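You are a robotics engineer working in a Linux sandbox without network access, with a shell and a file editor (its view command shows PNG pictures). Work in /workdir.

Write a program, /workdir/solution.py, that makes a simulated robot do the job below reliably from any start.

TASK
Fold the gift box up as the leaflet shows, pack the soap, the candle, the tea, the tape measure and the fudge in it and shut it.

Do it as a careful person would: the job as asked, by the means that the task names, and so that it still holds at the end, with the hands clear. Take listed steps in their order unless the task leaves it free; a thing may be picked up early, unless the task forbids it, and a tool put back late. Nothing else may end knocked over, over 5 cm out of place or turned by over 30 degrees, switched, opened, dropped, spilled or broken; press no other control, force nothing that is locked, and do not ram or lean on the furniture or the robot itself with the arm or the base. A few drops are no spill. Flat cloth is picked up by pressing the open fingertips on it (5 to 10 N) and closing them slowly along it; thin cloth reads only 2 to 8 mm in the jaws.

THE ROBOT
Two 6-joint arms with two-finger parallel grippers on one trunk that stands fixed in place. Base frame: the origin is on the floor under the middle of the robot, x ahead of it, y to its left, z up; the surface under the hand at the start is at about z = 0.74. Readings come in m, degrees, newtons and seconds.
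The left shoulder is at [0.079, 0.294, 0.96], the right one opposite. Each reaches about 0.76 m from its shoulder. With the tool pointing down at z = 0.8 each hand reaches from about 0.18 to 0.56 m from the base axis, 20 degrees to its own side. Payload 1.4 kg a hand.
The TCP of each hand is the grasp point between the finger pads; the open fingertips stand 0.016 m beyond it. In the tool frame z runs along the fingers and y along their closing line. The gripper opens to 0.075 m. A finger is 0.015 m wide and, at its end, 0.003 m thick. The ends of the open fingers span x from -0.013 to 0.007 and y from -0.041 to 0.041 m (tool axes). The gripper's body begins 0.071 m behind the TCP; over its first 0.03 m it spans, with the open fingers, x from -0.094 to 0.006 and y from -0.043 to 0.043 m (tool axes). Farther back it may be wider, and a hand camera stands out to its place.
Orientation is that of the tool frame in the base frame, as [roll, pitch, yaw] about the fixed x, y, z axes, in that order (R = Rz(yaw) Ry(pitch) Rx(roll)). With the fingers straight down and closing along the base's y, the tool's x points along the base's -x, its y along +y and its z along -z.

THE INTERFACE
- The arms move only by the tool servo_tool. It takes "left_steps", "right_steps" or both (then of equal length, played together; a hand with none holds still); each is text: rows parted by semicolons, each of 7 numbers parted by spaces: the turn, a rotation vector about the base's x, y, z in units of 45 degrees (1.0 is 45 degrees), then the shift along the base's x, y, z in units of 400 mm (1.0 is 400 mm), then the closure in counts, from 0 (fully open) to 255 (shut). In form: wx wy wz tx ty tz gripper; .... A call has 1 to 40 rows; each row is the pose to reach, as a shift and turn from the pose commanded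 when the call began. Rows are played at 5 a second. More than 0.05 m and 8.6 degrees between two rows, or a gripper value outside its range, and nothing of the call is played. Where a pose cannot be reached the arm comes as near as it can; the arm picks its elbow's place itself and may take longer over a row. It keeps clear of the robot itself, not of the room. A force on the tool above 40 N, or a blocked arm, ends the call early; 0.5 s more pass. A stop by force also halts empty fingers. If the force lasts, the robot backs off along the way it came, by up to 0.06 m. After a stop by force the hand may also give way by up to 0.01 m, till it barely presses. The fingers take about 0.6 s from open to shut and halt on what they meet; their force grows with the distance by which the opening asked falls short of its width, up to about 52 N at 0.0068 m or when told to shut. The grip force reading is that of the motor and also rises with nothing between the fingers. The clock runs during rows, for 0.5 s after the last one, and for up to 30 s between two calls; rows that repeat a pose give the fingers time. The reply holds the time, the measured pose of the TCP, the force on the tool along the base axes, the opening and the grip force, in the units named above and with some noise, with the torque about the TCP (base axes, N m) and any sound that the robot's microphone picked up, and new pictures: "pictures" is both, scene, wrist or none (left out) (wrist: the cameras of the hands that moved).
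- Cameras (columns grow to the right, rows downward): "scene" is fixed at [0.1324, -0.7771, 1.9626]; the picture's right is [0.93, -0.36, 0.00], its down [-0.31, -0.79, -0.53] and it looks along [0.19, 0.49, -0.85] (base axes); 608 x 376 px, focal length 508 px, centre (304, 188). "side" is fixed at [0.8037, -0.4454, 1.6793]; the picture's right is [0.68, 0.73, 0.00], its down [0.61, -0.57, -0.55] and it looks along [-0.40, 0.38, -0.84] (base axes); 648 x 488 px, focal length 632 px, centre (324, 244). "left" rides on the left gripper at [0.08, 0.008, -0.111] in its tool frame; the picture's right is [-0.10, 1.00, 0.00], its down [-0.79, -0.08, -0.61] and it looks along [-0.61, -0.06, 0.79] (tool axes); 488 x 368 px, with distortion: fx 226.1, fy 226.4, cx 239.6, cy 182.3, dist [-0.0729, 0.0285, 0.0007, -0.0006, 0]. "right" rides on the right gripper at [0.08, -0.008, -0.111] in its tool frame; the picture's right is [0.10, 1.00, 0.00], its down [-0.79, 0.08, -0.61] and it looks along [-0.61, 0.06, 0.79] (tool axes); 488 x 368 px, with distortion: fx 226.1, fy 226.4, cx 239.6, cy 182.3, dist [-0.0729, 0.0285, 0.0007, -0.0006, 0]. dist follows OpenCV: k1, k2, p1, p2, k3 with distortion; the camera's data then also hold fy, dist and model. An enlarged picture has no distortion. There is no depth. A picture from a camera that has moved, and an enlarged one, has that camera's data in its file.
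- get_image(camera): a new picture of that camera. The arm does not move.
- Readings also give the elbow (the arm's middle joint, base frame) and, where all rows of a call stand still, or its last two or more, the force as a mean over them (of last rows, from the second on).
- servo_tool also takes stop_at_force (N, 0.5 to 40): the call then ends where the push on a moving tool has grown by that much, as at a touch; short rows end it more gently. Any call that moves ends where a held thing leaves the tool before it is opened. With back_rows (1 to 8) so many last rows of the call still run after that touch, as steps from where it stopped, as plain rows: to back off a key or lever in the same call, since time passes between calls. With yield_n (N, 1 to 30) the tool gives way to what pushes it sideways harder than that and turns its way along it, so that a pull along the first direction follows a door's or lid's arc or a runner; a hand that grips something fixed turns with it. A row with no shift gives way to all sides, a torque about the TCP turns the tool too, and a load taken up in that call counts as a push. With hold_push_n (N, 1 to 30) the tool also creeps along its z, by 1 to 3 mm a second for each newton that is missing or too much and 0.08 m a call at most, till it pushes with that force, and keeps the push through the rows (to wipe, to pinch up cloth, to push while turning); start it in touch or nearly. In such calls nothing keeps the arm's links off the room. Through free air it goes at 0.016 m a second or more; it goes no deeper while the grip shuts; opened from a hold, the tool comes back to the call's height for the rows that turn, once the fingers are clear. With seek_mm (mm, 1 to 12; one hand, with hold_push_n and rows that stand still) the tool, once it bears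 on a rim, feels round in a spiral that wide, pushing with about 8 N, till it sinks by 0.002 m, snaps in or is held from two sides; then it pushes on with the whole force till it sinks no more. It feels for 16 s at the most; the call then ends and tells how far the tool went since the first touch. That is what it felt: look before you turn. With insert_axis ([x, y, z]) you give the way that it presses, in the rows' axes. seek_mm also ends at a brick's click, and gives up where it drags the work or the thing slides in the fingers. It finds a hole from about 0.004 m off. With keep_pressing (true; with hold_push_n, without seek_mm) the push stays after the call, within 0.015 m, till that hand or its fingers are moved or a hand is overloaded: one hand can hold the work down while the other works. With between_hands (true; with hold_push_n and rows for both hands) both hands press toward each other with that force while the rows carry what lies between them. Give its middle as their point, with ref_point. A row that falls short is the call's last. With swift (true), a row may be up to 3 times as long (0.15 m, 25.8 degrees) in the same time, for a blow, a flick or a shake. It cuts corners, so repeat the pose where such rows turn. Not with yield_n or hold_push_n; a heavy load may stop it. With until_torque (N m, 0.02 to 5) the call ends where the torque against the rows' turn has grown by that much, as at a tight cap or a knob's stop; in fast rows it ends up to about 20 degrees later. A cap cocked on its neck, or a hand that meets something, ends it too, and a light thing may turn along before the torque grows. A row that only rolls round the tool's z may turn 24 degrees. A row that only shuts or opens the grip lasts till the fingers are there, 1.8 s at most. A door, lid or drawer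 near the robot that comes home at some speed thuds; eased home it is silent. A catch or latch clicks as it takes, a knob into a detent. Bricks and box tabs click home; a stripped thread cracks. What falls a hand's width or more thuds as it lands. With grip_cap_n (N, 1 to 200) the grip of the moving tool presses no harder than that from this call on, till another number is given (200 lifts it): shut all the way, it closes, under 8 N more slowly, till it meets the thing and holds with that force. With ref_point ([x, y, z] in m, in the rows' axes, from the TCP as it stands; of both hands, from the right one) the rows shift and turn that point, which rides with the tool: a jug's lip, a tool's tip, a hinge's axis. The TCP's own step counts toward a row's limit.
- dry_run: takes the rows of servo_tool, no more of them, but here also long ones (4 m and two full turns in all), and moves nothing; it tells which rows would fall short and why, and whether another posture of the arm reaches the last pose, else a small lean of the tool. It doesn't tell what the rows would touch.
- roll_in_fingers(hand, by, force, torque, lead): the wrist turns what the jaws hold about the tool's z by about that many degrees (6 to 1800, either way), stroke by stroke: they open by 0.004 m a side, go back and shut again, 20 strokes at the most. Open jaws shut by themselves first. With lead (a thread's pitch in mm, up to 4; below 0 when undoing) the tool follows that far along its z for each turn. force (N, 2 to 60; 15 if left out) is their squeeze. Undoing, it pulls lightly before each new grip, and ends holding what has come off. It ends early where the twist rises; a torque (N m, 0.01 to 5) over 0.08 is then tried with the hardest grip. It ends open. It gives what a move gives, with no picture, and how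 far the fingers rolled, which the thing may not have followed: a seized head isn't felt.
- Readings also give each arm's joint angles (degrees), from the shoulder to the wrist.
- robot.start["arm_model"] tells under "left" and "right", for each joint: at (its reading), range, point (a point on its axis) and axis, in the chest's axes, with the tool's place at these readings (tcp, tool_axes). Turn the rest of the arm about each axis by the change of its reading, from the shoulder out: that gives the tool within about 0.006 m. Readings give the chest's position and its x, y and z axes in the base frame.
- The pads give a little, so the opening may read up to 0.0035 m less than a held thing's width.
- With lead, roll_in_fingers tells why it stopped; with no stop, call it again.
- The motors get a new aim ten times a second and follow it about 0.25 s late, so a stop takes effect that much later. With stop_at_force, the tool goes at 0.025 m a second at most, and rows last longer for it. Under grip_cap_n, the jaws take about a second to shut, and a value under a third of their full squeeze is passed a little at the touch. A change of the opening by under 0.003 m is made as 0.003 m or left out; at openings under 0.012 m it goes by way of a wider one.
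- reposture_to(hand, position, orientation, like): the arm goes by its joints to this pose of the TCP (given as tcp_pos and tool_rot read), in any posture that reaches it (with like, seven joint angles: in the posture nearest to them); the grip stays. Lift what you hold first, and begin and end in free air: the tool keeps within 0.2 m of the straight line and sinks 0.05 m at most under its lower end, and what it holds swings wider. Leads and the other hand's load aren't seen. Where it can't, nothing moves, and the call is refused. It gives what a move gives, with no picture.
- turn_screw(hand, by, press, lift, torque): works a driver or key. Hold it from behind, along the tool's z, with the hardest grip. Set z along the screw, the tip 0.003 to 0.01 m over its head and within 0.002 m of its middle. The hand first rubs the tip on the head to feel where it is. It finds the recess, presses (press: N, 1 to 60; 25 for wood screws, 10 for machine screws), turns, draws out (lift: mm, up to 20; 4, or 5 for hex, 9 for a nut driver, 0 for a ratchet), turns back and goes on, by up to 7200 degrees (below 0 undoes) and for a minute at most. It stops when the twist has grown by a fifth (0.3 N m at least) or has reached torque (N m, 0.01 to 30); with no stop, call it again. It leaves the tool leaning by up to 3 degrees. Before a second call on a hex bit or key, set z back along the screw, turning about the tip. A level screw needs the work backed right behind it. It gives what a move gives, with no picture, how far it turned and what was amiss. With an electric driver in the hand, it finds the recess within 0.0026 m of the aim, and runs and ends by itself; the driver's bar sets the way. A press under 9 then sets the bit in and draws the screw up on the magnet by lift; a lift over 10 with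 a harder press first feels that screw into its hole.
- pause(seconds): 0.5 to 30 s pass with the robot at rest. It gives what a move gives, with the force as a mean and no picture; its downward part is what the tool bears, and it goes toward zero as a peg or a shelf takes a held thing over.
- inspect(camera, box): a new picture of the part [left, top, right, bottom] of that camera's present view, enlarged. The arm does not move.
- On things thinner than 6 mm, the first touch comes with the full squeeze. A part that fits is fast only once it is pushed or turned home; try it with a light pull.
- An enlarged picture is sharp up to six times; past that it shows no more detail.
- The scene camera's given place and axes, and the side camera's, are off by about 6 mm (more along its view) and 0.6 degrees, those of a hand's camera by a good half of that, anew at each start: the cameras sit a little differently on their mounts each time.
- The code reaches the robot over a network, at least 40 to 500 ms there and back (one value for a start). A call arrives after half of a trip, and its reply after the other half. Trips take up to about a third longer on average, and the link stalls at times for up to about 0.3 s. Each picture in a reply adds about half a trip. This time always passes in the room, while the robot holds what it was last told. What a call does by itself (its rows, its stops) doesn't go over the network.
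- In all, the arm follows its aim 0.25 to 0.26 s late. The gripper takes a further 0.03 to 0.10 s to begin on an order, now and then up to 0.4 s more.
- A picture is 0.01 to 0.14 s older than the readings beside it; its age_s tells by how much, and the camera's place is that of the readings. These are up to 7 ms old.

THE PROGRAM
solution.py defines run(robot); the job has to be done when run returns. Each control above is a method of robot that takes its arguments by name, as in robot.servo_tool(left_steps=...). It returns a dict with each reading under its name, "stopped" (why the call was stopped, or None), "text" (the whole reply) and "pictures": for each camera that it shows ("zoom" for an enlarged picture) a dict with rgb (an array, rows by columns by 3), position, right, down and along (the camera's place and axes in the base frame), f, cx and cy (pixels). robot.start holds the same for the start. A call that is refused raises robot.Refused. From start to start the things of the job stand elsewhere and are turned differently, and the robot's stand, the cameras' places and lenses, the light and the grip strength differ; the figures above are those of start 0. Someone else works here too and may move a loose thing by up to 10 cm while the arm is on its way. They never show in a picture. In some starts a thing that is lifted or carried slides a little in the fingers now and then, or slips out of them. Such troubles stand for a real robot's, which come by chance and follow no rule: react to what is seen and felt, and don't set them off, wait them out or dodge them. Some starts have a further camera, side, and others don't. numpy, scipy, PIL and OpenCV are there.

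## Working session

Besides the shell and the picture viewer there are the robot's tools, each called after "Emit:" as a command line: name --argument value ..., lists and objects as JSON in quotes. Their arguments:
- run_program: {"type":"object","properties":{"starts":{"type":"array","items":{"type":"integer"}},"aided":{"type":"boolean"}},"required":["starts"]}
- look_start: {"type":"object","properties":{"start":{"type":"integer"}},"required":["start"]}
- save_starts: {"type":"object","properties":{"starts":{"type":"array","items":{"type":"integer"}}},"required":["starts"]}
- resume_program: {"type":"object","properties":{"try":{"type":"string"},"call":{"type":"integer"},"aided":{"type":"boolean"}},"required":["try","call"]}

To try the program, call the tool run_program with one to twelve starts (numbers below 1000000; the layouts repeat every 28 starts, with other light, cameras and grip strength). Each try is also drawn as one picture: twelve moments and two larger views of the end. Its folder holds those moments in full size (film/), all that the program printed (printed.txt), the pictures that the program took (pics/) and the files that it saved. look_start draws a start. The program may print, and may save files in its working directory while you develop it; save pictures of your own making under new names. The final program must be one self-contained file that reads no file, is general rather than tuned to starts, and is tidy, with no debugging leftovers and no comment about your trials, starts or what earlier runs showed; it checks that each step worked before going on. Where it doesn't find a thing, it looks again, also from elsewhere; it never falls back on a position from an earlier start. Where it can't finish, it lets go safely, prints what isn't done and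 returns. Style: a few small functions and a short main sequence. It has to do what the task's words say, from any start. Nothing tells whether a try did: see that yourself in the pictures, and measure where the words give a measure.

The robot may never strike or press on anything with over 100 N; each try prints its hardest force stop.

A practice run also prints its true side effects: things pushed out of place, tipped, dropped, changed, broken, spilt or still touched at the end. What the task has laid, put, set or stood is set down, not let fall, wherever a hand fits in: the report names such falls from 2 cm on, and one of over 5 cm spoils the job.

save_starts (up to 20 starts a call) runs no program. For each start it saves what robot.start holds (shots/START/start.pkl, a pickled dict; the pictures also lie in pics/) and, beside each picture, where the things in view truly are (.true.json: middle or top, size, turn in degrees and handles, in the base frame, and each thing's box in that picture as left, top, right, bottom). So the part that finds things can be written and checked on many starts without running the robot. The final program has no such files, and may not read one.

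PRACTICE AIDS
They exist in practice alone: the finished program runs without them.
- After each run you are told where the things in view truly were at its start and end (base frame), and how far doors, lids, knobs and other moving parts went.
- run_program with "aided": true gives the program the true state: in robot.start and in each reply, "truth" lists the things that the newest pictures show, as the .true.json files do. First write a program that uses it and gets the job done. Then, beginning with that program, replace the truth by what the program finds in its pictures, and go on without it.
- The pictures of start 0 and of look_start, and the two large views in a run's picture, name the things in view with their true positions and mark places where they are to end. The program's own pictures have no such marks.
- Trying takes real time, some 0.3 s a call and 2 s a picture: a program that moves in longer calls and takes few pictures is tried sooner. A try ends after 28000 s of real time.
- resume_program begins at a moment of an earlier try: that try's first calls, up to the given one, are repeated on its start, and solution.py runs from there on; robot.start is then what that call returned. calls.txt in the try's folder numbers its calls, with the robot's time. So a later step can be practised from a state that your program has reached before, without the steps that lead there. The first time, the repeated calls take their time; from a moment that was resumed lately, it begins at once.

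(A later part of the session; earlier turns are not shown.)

View /workdir/tmp/m.png

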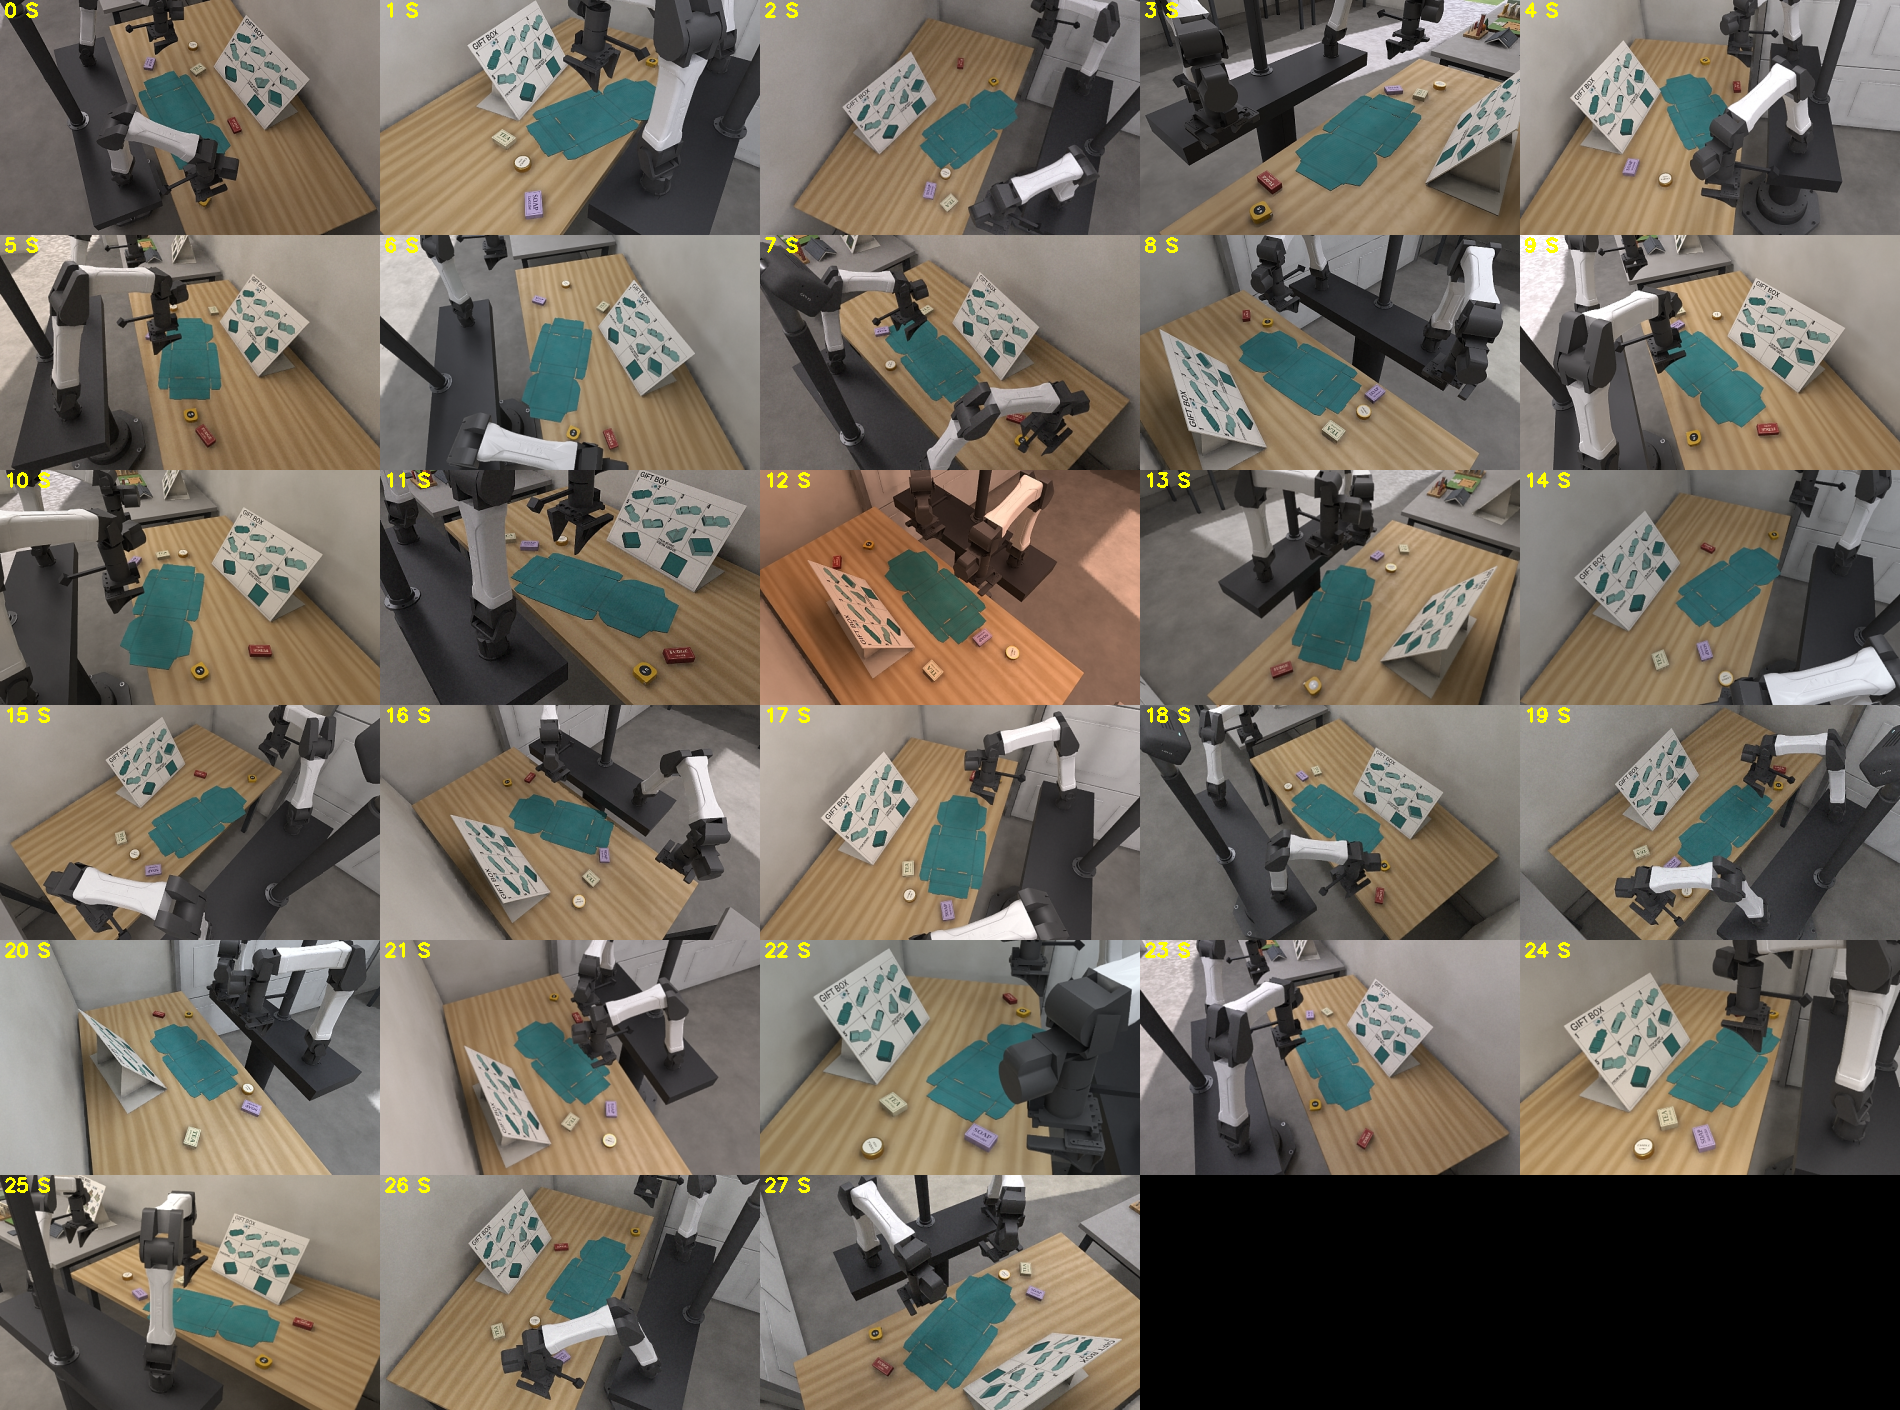

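```bash
cd /workdir; ls; wc -l dev/*.py; cat parts.txt; cat mk.py; cat dev/kin.py dev/rig.py
```

```text
dev
mk.py
mont.py
old
parts.txt
pics
runs
shots
show.sh
solution.py
start0
tmp
   19 dev/aid.py
   50 dev/box.py
   79 dev/dbg.py
   34 dev/fake.py
  128 dev/fold.py
    9 dev/job.py
  148 dev/kin.py
   95 dev/lid.py
   77 dev/model0.py
  138 dev/pack.py
  194 dev/plan.py
  162 dev/rig.py
   54 dev/rig0.py
   89 dev/slide.py
   18 dev/things.py
  206 dev/tray.py
 1500 total
dev/kin.py dev/rig.py dev/box.py dev/things.py dev/plan.py dev/slide.py dev/fold.py dev/tray.py dev/pack.py dev/lid.py dev/job.py dev/dbg.py dev/aid.py tmp/e.py
import sys, glob, base64, pickle
parts = open('/workdir/parts.txt').read().split()
src = ''.join(open('/workdir/' + p).read() for p in parts)
res = None
if len(sys.argv) > 2:
    f = glob.glob('/workdir/runs/%s*/cp_%s.pkl' % (sys.argv[1], sys.argv[2]))[0]
    b = open(f, 'rb').read(); res = (sys.argv[-1], base64.b64encode(b).decode())
    print('resume', f.split('/')[3], 'call', pickle.loads(b)[0])
open('/workdir/solution.py', 'w').write(src + '\nRESUME = %r\n' % (res,))
import contextlib
import itertools
import re

import cv2
import numpy as np
from scipy.ndimage import generate_binary_structure, map_coordinates, minimum_filter
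from scipy.spatial.transform import Rotation

# ---------------------------------------------------------------- poses (all of these take arrays of them)


def rot(axis, angle):
    c, s = np.cos(angle), np.sin(angle)
    k, i, j = {'x': (0, 1, 2), 'y': (1, 2, 0), 'z': (2, 0, 1)}[axis]
    R = np.zeros(np.shape(angle) + (3, 3))
    R[..., k, k], R[..., i, i], R[..., j, j], R[..., j, i], R[..., i, j] = 1, c, c, s, -s
    return R


def pose(p=(0, 0, 0), R=np.eye(3)):
    T = np.zeros(np.broadcast_shapes(np.shape(p)[:-1], np.shape(R)[:-2]) + (4, 4))
    T[..., :3, :3], T[..., :3, 3], T[..., 3, 3] = R, p, 1
    return T


def vec(*parts):
    return np.stack(np.broadcast_arrays(*parts), -1).astype(float)


def shift(x=0., y=0., z=0.):
    return pose(vec(x, y, z))


def spin(axis, degrees):
    return pose(R=rot(axis, np.radians(degrees)))


def planar(x, y, degrees):
    return shift(x, y) @ spin('z', degrees)


def heading(T):
    return np.degrees(np.arctan2(T[..., 1, 0], T[..., 0, 0]))


def wrap(degrees, period=360):
    return (degrees + period / 2) % period - period / 2


def inv(T):
    R = np.swapaxes(T[..., :3, :3], -1, -2)
    return pose(-(R @ T[..., :3, 3:])[..., 0], R)


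def apply(T, P):
    P = np.asarray(P, float)
    if P.ndim == 1:
        return T[..., :3, :3] @ P + T[..., :3, 3]
    return P @ np.swapaxes(T[..., :3, :3], -1, -2) + T[..., None, :3, 3]


def norm(v):
    return np.linalg.norm(v, axis=-1)


def rotvec(R):
    return Rotation.from_matrix(R).as_rotvec()


def twist(x):
    return pose(x[:3], Rotation.from_rotvec(x[3:]).as_matrix())


def between(A, B, t):
    turn = Rotation.from_rotvec(t * rotvec(B[:3, :3] @ A[:3, :3].T)).as_matrix()
    return pose(A[:3, 3] + t * (B[:3, 3] - A[:3, 3]), turn @ A[:3, :3])


def apart(A, B):
    return np.array([norm(A[:3, 3] - B[:3, 3]), norm(rotvec(B[:3, :3] @ A[:3, :3].T))])


# ---------------------------------------------------------------- the arms' geometry

SIDE = {'left': 1, 'right': -1}
OTHER = {'left': 'right', 'right': 'left'}
SHOULDER = {hand: np.array([.06, .3 * side, .96]) for hand, side in SIDE.items()}
LINKS = [('z', None), ('y', (.02, 0, 0)), ('y', (0, 0, .264)), ('y', (.245, 0, .06)), ('x', (0, 0, -.074)), ('z', (0, 0, 0))]
LIMITS = np.radians([[-148, -88, -88, -178, -88, -118], [148, 118, 85, -2, 88, 118]])
DOWN = spin('y', 180)
FLANGE = shift(-.044, 0, -.1663) @ DOWN
TIP = shift(.001, 0, .015)
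MASSES = [(1, (0, 0, .13), 1.47), (2, (.12, 0, .054), .98), (3, (0, 0, -.054), .47), (4, (0, 0, -.01), .4), (5, (0, 0, -.07), .6)]


def joints(hand, reading):
    q, s = reading[hand + '_joint angles'], SIDE[hand]
    return np.radians([-s * q[0], q[1], q[3] - 90, q[4] - 90, s * (q[5] - 90), s * q[6]])


def frames(hand, q):
    T, out = np.eye(4), []
    for i, (axis, offset) in enumerate(LINKS):
        T = T @ pose(offset or SHOULDER[hand], rot(axis, q[..., i]))
        out.append(T)
    return out


def fk(hand, q):
    return frames(hand, q)[-1] @ FLANGE


def jacobian(hand, q):
    """How the fingertips shift and turn with each joint."""
    F = frames(hand, q)
    tip = (F[-1] @ FLANGE @ TIP)[..., :3, 3]
    axes = [T[..., :3, 'xyz'.index(link[0])] for T, link in zip(F, LINKS)]
    return np.stack([np.concatenate([np.cross(a, tip - T[..., :3, 3]), a], -1) for a, T in zip(axes, F)], -1)


def ik(hand, T):
    """Joint angles for tool poses; where the arm is too short, it is stretched out."""
    W = T @ inv(FLANGE)
    x, y, z = np.moveaxis(W[..., :3, 3] - SHOULDER[hand], -1, 0)
    swing = np.arctan2(y, x)
    M = rot('z', -swing) @ W[..., :3, :3]
    pitch = np.arctan2(M[..., 0, 2], M[..., 2, 2])
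    r, h = np.hypot(x, y) - .02 + .074 * np.sin(pitch), z + .074 * np.cos(pitch)
    upper, lower, d = .264, np.hypot(.245, .06), np.hypot(r, h)
    lift = np.pi / 2 - np.arctan2(h, r) - np.arccos(np.clip((upper ** 2 + d ** 2 - lower ** 2) / (2 * upper * d), -1, 1))
    fore = np.arctan2(.06, .245) - np.arctan2(h - upper * np.cos(lift), r - upper * np.sin(lift))
    return vec(swing, lift, fore - lift, pitch - fore, -np.arcsin(np.clip(M[..., 1, 2], -1, 1)), np.arctan2(M[..., 1, 0], M[..., 1, 1]))


def leeway(q):
    """How far (degrees) joint angles lie inside the arm's range, a straight elbow being its end."""
    return np.degrees(np.minimum(np.minimum(q - LIMITS[0], LIMITS[1] - q).min(-1), (q[..., 2] + 1.2) / 2))


def gravity_torque(hand, q):
    F, tau = frames(hand, q), np.zeros(6)
    for i, centre, mass in MASSES:
        p = apply(F[i], centre)
        for j in range(1, i + 1):
            a, d = F[j][:3, 'xyz'.index(LINKS[j][0])], p - F[j][:3, 3]
            tau[j] += 9.81 * mass * (a[1] * d[0] - a[0] * d[1])
    return tau


# ---------------------------------------------------------------- moving the soft arms

STIFFNESS = np.array([80., 80, 80, 10, 10, 10])
PLAY = np.radians([.15, .06, 0, .05, .11, .15])
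SAG = np.radians([0, .06, .05, .7, 1., 0])
DROOP = np.radians([0, .1, .25, 0, 0, 0])
FREE = np.zeros(6)
WIDE = .075


class Trouble(Exception):
    """A step did not go as it should."""


class Slipped(Trouble):
    """What lay between the jaws has left them."""


def down(force):
    return np.array([0, 0, -force, 0, 0, 0.])


def wrench(T, *forces):
    """Forces, as pairs of point and force, summed up about the fingertips."""
    return sum(np.r_[f, np.cross(p - T[:3, 3], f)] for p, f in forces)


def giving(hand, q, push):
    """How far the joints give under a push, and what part that is of the most that the robot lets them trail."""
    J = jacobian(hand, q)
    give = push @ J / STIFFNESS
    lag = (J @ give[..., None])[..., 0]
    return give, np.maximum(norm(lag[..., :3]) / .108, norm(lag[..., 3:]) / .31)


class Arm:
    """One arm. Poses are those of the fingertips, in a frame whose z = 0 is the table top."""

    def __init__(self, hand, reading):
        self.hand, self.width = hand, WIDE
        self.stand, self.offset = shift(z=-.74), np.zeros(6)
        self.q = joints(hand, reading)
        self.restart()

    def restart(self):
        self.aim, self.sent = self.q.copy(), fk(self.hand, self.q)
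        self.way = self.lead = self.push = self.trim = FREE
        self.goal = self.tip()

    def place(self, q):
        return self.stand @ fk(self.hand, q + self.offset) @ TIP

    def solve(self, T):
        return ik(self.hand, inv(self.stand) @ T @ inv(TIP)) - self.offset

    def bent(self):
        return self.q - PLAY * self.way + SAG * (gravity_torque(self.hand, self.q) - self.push @ jacobian(self.hand, self.q))

    def pressing(self, T, push):
        """Pushes that build up to the one given: the fingertips first sink straight in, so that they do not skid."""
        J = jacobian(self.hand, self.solve(T))
        sinking = np.linalg.solve(J / STIFFNESS @ J.T + 1e-7 * np.eye(6), down(.007))
        return [sinking / 2, sinking, *np.linspace(sinking, push, 5), push]

    def tip(self):
        return self.place(self.bent())

    def command(self, T, push):
        """The pose to ask for, so that the joints, which trail and give, get to T and push so hard there."""
        q = self.solve(T)
        weight = gravity_torque(self.hand, q)
        q = q - SAG * weight + self.trim
        moves = abs(q - self.aim) > .001
        friction = np.radians([.26, .15 + .13 * abs(weight[1]), .95, .75, .62, .48])
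        self.way = np.where(moves, np.sign(q - self.aim), self.way)
        self.lead = self.lead + np.clip(self.way - self.lead, *(np.array([-1, 1]) * (.7 if push.any() else 2)))
        self.aim, self.goal, self.push = np.where(moves, q, self.aim), T, push
        give, strain = giving(self.hand, self.aim, push)
        return fk(self.hand, np.clip(self.aim + self.lead * (friction + PLAY) - DROOP + give / max(1, strain), *LIMITS))

    def row(self, T, width):
        step = np.r_[rotvec(T[:3, :3] @ self.sent[:3, :3].T) / (np.pi / 4), (T - self.sent)[:3, 3] / .4]
        return ' '.join('%.5f' % v for v in step) + ' %d' % round(255 * np.clip(1 - width / WIDE, 0, 1))


class Rig:
    def __init__(self, robot):
        self.robot, self.now = robot, robot.start
        self.arms = {hand: Arm(hand, self.now) for hand in SIDE}

    def take(self, reading):
        self.now = reading
        for hand, arm in self.arms.items():
            arm.q = joints(hand, reading)

    def wait(self, seconds):
        self.take(self.robot.pause(seconds=seconds))

    def opening(self, hand):
        return self.now[hand + '_grip_width']

    def force(self, hand):
        return np.array(self.now[hand + '_wrist_force'])

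    def play(self, hand, path, **options):
        self.play_together({hand: path}, **options)

    def play_together(self, paths, **options):
        """One row for each (pose, opening, push) of the paths; rows that are too long are split."""
        arms = [self.arms[hand] for hand in paths]
        rows, last = [], [arm.sent for arm in arms]
        for steps in zip(*paths.values()):
            asked = [arm.command(T, push) for arm, (T, _, push) in zip(arms, steps)]
            n = 1 + int(np.max([apart(A, B) / (.048, .145) for A, B in zip(last, asked)]))
            rows += [[(between(A, B, (k + 1) / n), step[1]) for A, B, step in zip(last, asked, steps)] for k in range(n)]
            last = asked
        for k in range(0, len(rows), 40):
            self.send(dict(zip(arms, zip(*rows[k:k + 40]))), options if k + 40 >= len(rows) else {})

    def send(self, rows, options):
        steps = {arm.hand + '_steps': '; '.join(arm.row(*row) for row in rows[arm]) for arm in rows}
        self.take(self.robot.servo_tool(**steps, **options))
        short = re.search(r'as far as the arm can: row (\d+)', self.now['text'])
        for arm, own in rows.items():
            arm.sent, arm.width = own[int(short[1]) - 1 if short else -1]
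        if 'now the measured one' in self.now['text']:
            for arm in self.arms.values():
                arm.restart()
        if self.now['stopped'] or short and int(short[1]) < len(own):
            raise (Slipped if 'left the tool' in self.now['text'] else Trouble)(self.now['stopped'] or 'a move fell short')

    def line(self, hand, *stops, step=.03, width=None, push=FREE, hold=0):
        """The path that leads straight from one pose to the next."""
        arm, path = self.arms[hand], []
        for A, B in zip((arm.goal,) + stops, stops):
            n = 1 + int((apart(A, B) / (step, min(.12, step * 12))).max())
            path += [(between(A, B, (k + 1) / n), arm.width if width is None else width, push) for k in range(n)]
        return path + path[-1:] * hold

    def move(self, hand, *stops, **how):
        self.play(hand, self.line(hand, *stops, **how))

    def settle(self, hand):
        """In free air, take out what the joints still lack of the goal."""
        arm = self.arms[hand]
        for _ in range(2):
            if (apart(arm.tip(), arm.goal) < (.0012, .012)).all():
                break
            lack = arm.solve(arm.goal) - arm.bent()
            arm.trim = arm.trim + np.where(abs(lack) > .0015, np.clip(lack, -.02, .02), 0)
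            self.play(hand, [(arm.goal, arm.width, FREE)] * 2)

    def press(self, hand, T, push):
        """Set the fingertips down from just above a pose, and push there."""
        arm = self.arms[hand]
        self.play(hand, self.line(hand, T, step=.004) + [(T, arm.width, p) for p in arm.pressing(T, push)])

    def grip(self, hand, width, rows=3, **options):
        arm = self.arms[hand]
        self.play(hand, [(arm.goal, width, arm.push)] * rows, **options)
```

```bash
cd /workdir; cat dev/box.py dev/things.py dev/plan.py dev/slide.py
```

```text
# ---------------------------------------------------------------- the box


def mirrored(points):
    return [(-x, y) for x, y in points[::-1]]


def both(*points):
    return list(points) + mirrored(points)


# The flat blank in mm, x to the box's right and y toward the lid: parent, hinge, outward heading, outline.
PANELS = {
    'base': (None, (0, 0), 90, both((86.5, -91.7), (86.5, 91.6))),
    'FW': ('base', (0, -91.7), -90, both((88, -140.5), (88, -91.7))),
    'WT': ('FW', (0, -140.5), -90, both((85, -147.4), (87, -140.5))),
    'IW': ('WT', (0, -147.4), -90, both((32, -196), (33, -199), (64, -199), (65, -196), (81, -196), (84.5, -147.4))),
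    'BW': ('base', (0, 91.6), 90, both((88, 91.6), (88, 140.7))),
    'LID': ('BW', (0, 140.7), 90, both((82, 140.7), (82, 313.6))),
    'LF': ('LID', (0, 313.6), 90, both((78, 313.6), (66, 354))),
    'RS': ('base', (86.5, 0), 0, [(86.5, -90), (135.6, -90), (135.6, 90), (86.5, 90)]),
    'RFE': ('RS', (112, -88), -90, [(90, -150), (124, -150), (134, -130), (134, -88), (90, -88)]),
    'RBE': ('RS', (112, 88), 90, [(90, 88), (134, 88), (134, 125), (124, 146), (90, 146)]),
    'RLW': ('LID', (82, 242), 0, [(82, 147), (96, 152), (110, 168), (122, 192), (122, 292), (82, 308)]),
}
PANELS.update({'L' + name[1:]: (parent.replace('RS', 'LS'), (-x, y), 180 - way, mirrored(shape))
               for name, (parent, (x, y), way, shape) in PANELS.items() if name[0] == 'R'})
CARD = .003
HINGES = {name: planar(x / 1000, y / 1000, way - 90) @ shift(z=CARD / 2) for name, (_, (x, y), way, _) in PANELS.items()}
SHAPES = {name: apply(inv(HINGES[name]), vec(*np.transpose(p[3]) / 1000, CARD / 2)) for name, p in PANELS.items()}
WIDTH = dict({name: shape[:, 1].max() for name, shape in SHAPES.items()}, IW=.0486)
BALANCE = (0, .062, 0)
CREASE = .29


def folded(angles):
    """Each panel's frame in the box's: on its crease, x along that, y out along the panel, z to its inside."""
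    out = {'base': HINGES['base']}
    for name, (parent, *_) in list(PANELS.items())[1:]:
        out[name] = out[parent] @ inv(HINGES[parent]) @ HINGES[name] @ spin('x', angles[name])
    return out


def rim(angles, step=.02, without=()):
    """Points along the edges of all panels."""
    return np.vstack([apply(T, np.linspace(a, b, 1 + int(norm(b - a) / step), endpoint=False))
                      for name, T in folded(angles).items() if name not in without
                      for a, b in zip(SHAPES[name], np.roll(SHAPES[name], -1, 0))])


# ---------------------------------------------------------------- the things to pack


class Thing:
    """Size, turn of symmetry, grip force, and the place in the box: x, y, turn and the hand's lean off the wall."""

    def __init__(self, length, width, alike, squeeze, slot):
        self.length, self.width, self.alike, self.squeeze, self.slot = length, width, alike, squeeze, slot
        self.radius = np.hypot(length, width) / 2


THINGS = {'tape measure': Thing(.05, .048, 90, 14, (.048, .003, 0, 0)),
          'candle': Thing(.054, .054, 15, 14, (.007, .051, 90, 0)),
          'fudge': Thing(.072, .036, 180, 6, (.036, -.051, 0, -7)),
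          'tea': Thing(.066, .048, 180, 10, (-.04, -.045, 0, -7)),
          'soap': Thing(.07, .045, 180, 12, (-.049, .02, 90, 7))}


# ---------------------------------------------------------------- what is in the way

BOARD = np.array([[-.2, -.46, .83], [.187, .46, .9]])
SAFE = .085
TUCKED = np.radians([0, 0, 5, -35, 0, 0])


def hand_blocks(width):
    """The hand behind its fingertips, as blocks in their frame."""
    half = width / 2
    return np.array([[(-.036, -half - .016, -.06), (.006, half + .016, -.035)],
                     [(-.055, -half - .02, -.086), (.006, half + .02, -.06)],
                     [(-.095, -max(.043, half + .03), -.116), (.006, max(.043, half + .03), -.086)],
                     [(-.076, -.031, -.215), (-.014, .031, -.116)],
                     [(.06, -.024, -.155), (.108, .024, -.115)]])


def hand_points(width):
    return np.array([corner for block in hand_blocks(width) for corner in itertools.product(*block.T)])


def outside(P, block):
    return norm(np.maximum(np.maximum(block[0] - P, P - block[1]), 0))


def arm_points(arm, q, width, as_read=False):
    """Balls that stand for the fingertips, the hand and the arm up to its elbow: centres and radii."""
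    F = frames(arm.hand, q) if as_read else [arm.stand @ T for T in frames(arm.hand, q + arm.offset)]
    hand = apply(F[5] @ FLANGE @ TIP, np.vstack([[(0, width / 2, -.01), (0, -width / 2, -.01)], hand_points(width)]))
    links = [apply(F[4], [(0, 0, 0), (.05, 0, 0), (0, 0, .074)]), apply(F[2], [(.18, 0, .06), (.1, 0, .06), (0, 0, 0)])]
    return np.concatenate([hand] + links, -2), np.r_[np.zeros(hand.shape[-2]), .04, .038, .05, .045, .045, .05]


def off_leaflet(job, P):
    u, v, z = np.moveaxis(apply(inv(job.leaflet), P), -1, 0)
    return np.maximum(abs(u) - job.leaflet_half, .3 * z - v)


def off_things(job, P):
    """How far points lie from the things on the table, where they are low enough to meet them."""
    gap = np.ones(P.shape[:-1])
    for name, T in job.things.items():
        gap = np.minimum(gap, norm(P[..., :2] - T[:2, 3]) - THINGS[name].radius)
    return np.where(P[..., 2] < .035, gap, 1)


def room(job, hand, q, width):
    """How far the arm keeps from the robot's board and the leaflet; below 0 too where it meets the table or a thing."""
    P, r = arm_points(job.arms[hand], q, width)
    gap = (off_leaflet(job, P) - .015 - r).min(-1)
    near = (P[..., 0] - r).min(-1) < BOARD[1, 0] + .05
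    gap[near] = np.minimum(gap[near], (outside(arm_points(job.arms[hand], q[near], width, True)[0], BOARD) - r).min(-1))
    gap[gap <= 0] = -1
    return np.where(((P[..., 2] - r)[..., 2:].min(-1) < .002) | (off_things(job, P[..., 2:-6, :]).min(-1) < 0), -1, gap)


def between_arms(job, q):
    (A, ra), (B, rb) = (arm_points(job.arms[hand], q[hand], job.arms[hand].width) for hand in SIDE)
    return (norm(A[..., :, None, :] - B[..., None, :, :]) - ra[:, None] - rb).min((-1, -2))


def ease(job, hand, T, width=.03, force=0):
    """How freely the arm takes these poses and presses down there: the degrees left to its joints, or 2 mm of room for each."""
    q = job.arms[hand].solve(T)
    score = leeway(q)
    able = score > 0
    score[able] = np.minimum(score[able], room(job, hand, q[able], width) / .002 + 4)
    if force:
        give, strain = giving(hand, q[able], down(force))
        score[able] = np.minimum(score[able], np.minimum(leeway(q[able] + give) + 2, 60 * (1.1 - strain)))
    return score


def clear_of_box(T, width, points):
    P = apply(inv(T), points)
    return min(outside(P, block).min() for block in hand_blocks(width))


def travel(job, hand, T, width=None, height=SAFE):
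    """Go by the joints to a pose in free air, high over the table on the way and tucked in if need be."""
    arm = job.arms[hand]
    start, end = arm.solve(arm.goal), arm.solve(T)
    width = arm.width if width is None else width
    routes = []
    for via in ([], [np.r_[(start[0] + end[0]) / 2, TUCKED[1:]]], [np.r_[start[0], TUCKED[1:]], np.r_[end[0], TUCKED[1:]]]):
        stops = [start] + via + [end]
        Q = np.vstack([start] + [np.linspace(a, b, 2 + int(abs(b - a).max() / .1))[1:] for a, b in zip(stops, stops[1:])])
        for _ in range(12):
            P, r = arm_points(arm, Q, WIDE)
            Q[(P[..., 2] - r).min(-1) < height, 1] -= .025
        other = job.arms[OTHER[hand]]
        gap = np.minimum(room(job, hand, Q, WIDE), between_arms(job, {hand: Q, other.hand: other.q}) - .02)
        routes.append((min(gap.min(), gap[0], gap[-1], .03) - min(gap[0], gap[-1], .03) - .002 * len(via), Q))
    Q = max(routes, key=lambda route: route[0])[1]
    arm.trim = FREE
    job.play(hand, [(P, width, FREE) for P in arm.place(Q)] + [(T, width, FREE)])


def rest(job, hand):
    arm = job.arms[hand]
    if arm.push.any():
        back_off(job, hand)
    T = arm.place(np.r_[SIDE[hand] * np.radians(60), TUCKED[1:]])
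    if apart(T, arm.goal)[0] > .01:
        travel(job, hand, T)


def back_off(job, hand, width=None, by=0.):
    """Let off any push, open the jaws so far, draw them back and lift them over the box."""
    arm = job.arms[hand]
    width = arm.width if width is None else width
    easing = [(arm.goal, arm.width, arm.push * part) for part in (.6, .3, 0)] + [(arm.goal, width, FREE)]
    out = arm.goal @ shift(z=-by)
    above = shift(z=max(0, .07 - out[2, 3] + width / 2 * abs(out[2, 1]))) @ out
    job.play(hand, easing + job.line(hand, out, above, step=.015, width=width), grip_cap_n=200)


@contextlib.contextmanager
def attempt(job, hand):
    """Try a move on the box. If the robot is stopped in it, lift the hands clear. Then see what it did."""
    try:
        yield
    except Trouble as trouble:
        log('trying again:', trouble)
        for own, arm in job.arms.items():
            if arm.goal[2, 3] < .065:
                back_off(job, own, min(WIDE, job.opening(own) + .015))
    look_at_box(job, hand)


def upright(hand, p, yaw=None, lean=0., most=35, steady=False):
    """Fingers down on points p, leaning back toward the shoulder as far as the reach asks for; if steady, alike along a track."""
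    d = p[..., :2] - SHOULDER[hand][:2]
    way = np.degrees(np.arctan2(d[..., 1], d[..., 0]))
    lean = np.clip((norm(d) - .43 + .5 * p[..., 2]) * 250, lean, most)
    lean = lean.max(0) if steady else lean
    return pose(p) @ spin('z', way) @ spin('y', -lean) @ spin('z', 0 if yaw is None else yaw - way) @ DOWN


# ---------------------------------------------------------------- where to have the box for a step


class Way:
    """One way to do a step: a hand, its key poses for any box poses, and the box's points that need the table under them."""

    def __init__(self, hand, poses, width=.03, cost=0., rests=(BALANCE,), forces=(), **how):
        self.hand, self.width, self.cost, self.rests, self.forces = hand, width, cost, rests, forces
        self.poses = poses if callable(poses) else lambda B: B[..., None, :, :] @ poses
        self.__dict__.update(how)

    def score(self, job, B):
        score = np.full(len(B), 20.)
        able = apply(B, self.rests)[..., 0].min(-1) > job.edge + .025
        for T, force in itertools.zip_longest(np.moveaxis(self.poses(B), 1, 0), self.forces):
            score[able] = np.minimum(score[able], ease(job, self.hand, T[able], self.width, force))
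            able &= score > 0
        return np.where(able, score - self.cost, -99)


def best(job, ways):
    scores = [way.score(job, job.box[None])[0] for way in ways]
    return ways[np.argmax(scores)], max(scores)


def on_the_way(A, B, n=8, part=1):
    """Box poses from A to each of B, turning about the box's balance point."""
    t = np.linspace(0, part, n + 1)
    a, b = apply(A, BALANCE), apply(B, BALANCE)[..., None, :]
    p = a + t[:, None] * (b - a)
    return planar(p[..., 0], p[..., 1], heading(A) + t * wrap(heading(B) - heading(A))[..., None]) @ shift(y=-BALANCE[1])


def lies_well(job, B):
    P = apply(B, rim(job.angles, .06))
    return ((apply(B, BALANCE)[..., 0] > job.edge + .045) & (off_leaflet(job, P).min(-1) > .03)
            & (off_things(job, P * (1, 1, 0)).min(-1) > .015) & (P[..., 0].min(-1) > .08) & (abs(P[..., 1]).max(-1) < job.half_table))


def find_spot(job, steps):
    """The box pose near the present one that suits all these steps best, as do the poses round it, and how well."""
    x, y, turn = np.meshgrid(job.edge + np.arange(.04, .33, .015), np.arange(-.3, .31, .02), job.square + np.arange(-80, 81, 8))
    B = planar(x.ravel(), y.ravel(), turn.ravel()) @ shift(y=-BALANCE[1])
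    score = np.where(lies_well(job, B), 12., -99)
    for ways in steps:
        left = score > 0
        score[left] = np.minimum(score[left], np.max([way.score(job, B[left]) for way in ways], 0))
    around = minimum_filter(score.clip(-3).reshape(x.shape), footprint=generate_binary_structure(3, 1)).ravel()
    score = np.where(score > 0, (score + around) / 2, -99)
    far = norm(apply(B, BALANCE) - apply(job.box, BALANCE)) + abs(wrap(heading(B) - heading(job.box))) * .003
    top = np.argsort(20 * far - score)[:200]
    k = top[np.argmax((score - 20 * far)[top] - 50 * ~lies_well(job, on_the_way(job.box, B[top])[:, 3:]).all(-1))]
    return B[k], score[k]


# ---------------------------------------------------------------- sliding the box about

SLACK = .012
PRESS_POINTS = ([('base', x, y) for x in (-.04, 0, .04) for y in (-.045, 0, .045)]
                + [('LID', x, y) for x in (-.04, 0, .04) for y in (.03, .085, .13)]
                + [(name, x, .025) for name in ('FW', 'IW', 'LF') for x in (-.045, .045)])


def press_points(job):
    """Points of the box that lie flat on the table, in its frame."""
    frames = folded(job.angles)
    P = np.array([apply(frames[name], (x, y, CARD / 2)) for name, x, y in PRESS_POINTS if frames[name][2, 2] > .998])
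    return P[off_things(job, apply(job.box, P)) > .01]


def plan_drag(job, path):
    """A point for each hand to press on, and how many poses of the path they can lead the box through."""
    points = press_points(job)
    P = apply(path, points)
    raised = rim(job.angles)
    raised = raised[raised[:, 2] > .012]
    able, q = {}, {}
    for hand, arm in job.arms.items():
        T = upright(hand, P, most=40, steady=True)
        q[hand] = arm.solve(T)
        able[hand] = np.minimum(ease(job, hand, T, 0, 15), ease(job, hand, shift(z=.06) @ T, 0)) - 99 * (P[..., 0] < job.edge + .02)
        if len(raised):
            able[hand] -= 99 * np.array([[clear_of_box(tip, 0, apply(B, raised)) < .008 for tip in tips] for B, tips in zip(path, T)])
    gap = between_arms(job, {'left': q['left'][:, :, None], 'right': q['right'][:, None]})
    score = np.minimum(np.minimum(able['left'][:, :, None], able['right'][:, None]), (gap - .03) / .003)
    span = norm(points[:, None] - points)
    score = np.minimum.accumulate(score - 99 * (span < .15))
    n = (score > 1).sum(0)
    i, j = np.unravel_index(np.argmax(10 * n + .5 * np.where(score > 1, score, 10).min(0).clip(0, 10) + 12 * span.clip(0, .3)), n.shape)
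    return {'left': points[i], 'right': points[j]}, n[i, j]


def drag(job, tracks, force=16):
    """Press shut fingertips on something flat and lead them along their tracks: they grip it better than the table does."""
    poses = {hand: upright(hand, P, most=40, steady=True) for hand, P in tracks.items()}
    for hand in sorted(poses, key=lambda hand: apart(job.arms[hand].goal, poses[hand][0])[0]):
        travel(job, hand, shift(z=.07) @ poses[hand][0], 0)
        job.move(hand, shift(z=.008) @ poses[hand][0], step=.02)
    paths = {}
    for hand, T in poses.items():
        way = np.gradient(tracks[hand], axis=0)
        pulls = np.c_[.47 * force * way / (norm(way)[:, None] + .0005), 0 * way]
        paths[hand] = ([(T[0], 0, push) for push in [FREE] + job.arms[hand].pressing(T[0], down(force))]
                       + [(P, 0, down(force) + pull) for P, pull in zip(T, pulls)] + [(T[-1], 0, down(force) + pulls[-1])] * 2
                       + [(T[-1], 0, down(force) * part) for part in (1, .6, .3, 0)]
                       + [(shift(z=z) @ T[-1], 0, FREE) for z in (.01, .03, .05, .07)])
    job.play_together(paths)


def slide_box(job, spot):
    """Slide the box toward the spot with both hands, as far as one hold goes."""
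    path = on_the_way(job.box, spot, 10)
    points, n = plan_drag(job, path)
    log('drag %d/11 by' % n, *[I_(p[:2] * 1000) for p in points.values()])
    if n < 2:
        raise Trouble('no hold to slide the box by')
    for hand in SIDE:
        rest(job, hand)
    far = max(norm(apply(path[n - 1], p) - apply(path[0], p)) for p in points.values())
    path, job.box = on_the_way(job.box, path[n - 1], 3 + int(far / .008), 1 + SLACK / (far + .003)), path[n - 1]
    with attempt(job, 'left'):
        drag(job, {hand: apply(path, p) for hand, p in points.items()})


def arrange(job, steps, later=()):
    """Have the box where these steps can be done, if possible the later ones too, and return the way for each."""
    spot = None
    for _ in range(7):
        ways, scores = zip(*(best(job, ways) for ways in steps()))
        if min(scores) > (5 if spot is None else 2):
            return ways
        if spot is None:
            spot, score = find_spot(job, steps() + list(later))
            if score < 7:
                spot, score = find_spot(job, steps())
            log('spot %s %.0f score %.1f (here %.1f)' % (spot[:2, 3].round(3), heading(spot), score, min(scores)))
            if score < min(scores) + 2 and min(scores) > 0:
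                return ways
            if score < 0:
                break
        slide_box(job, spot)
    raise Trouble('found no place for the box that suits the next step')
```

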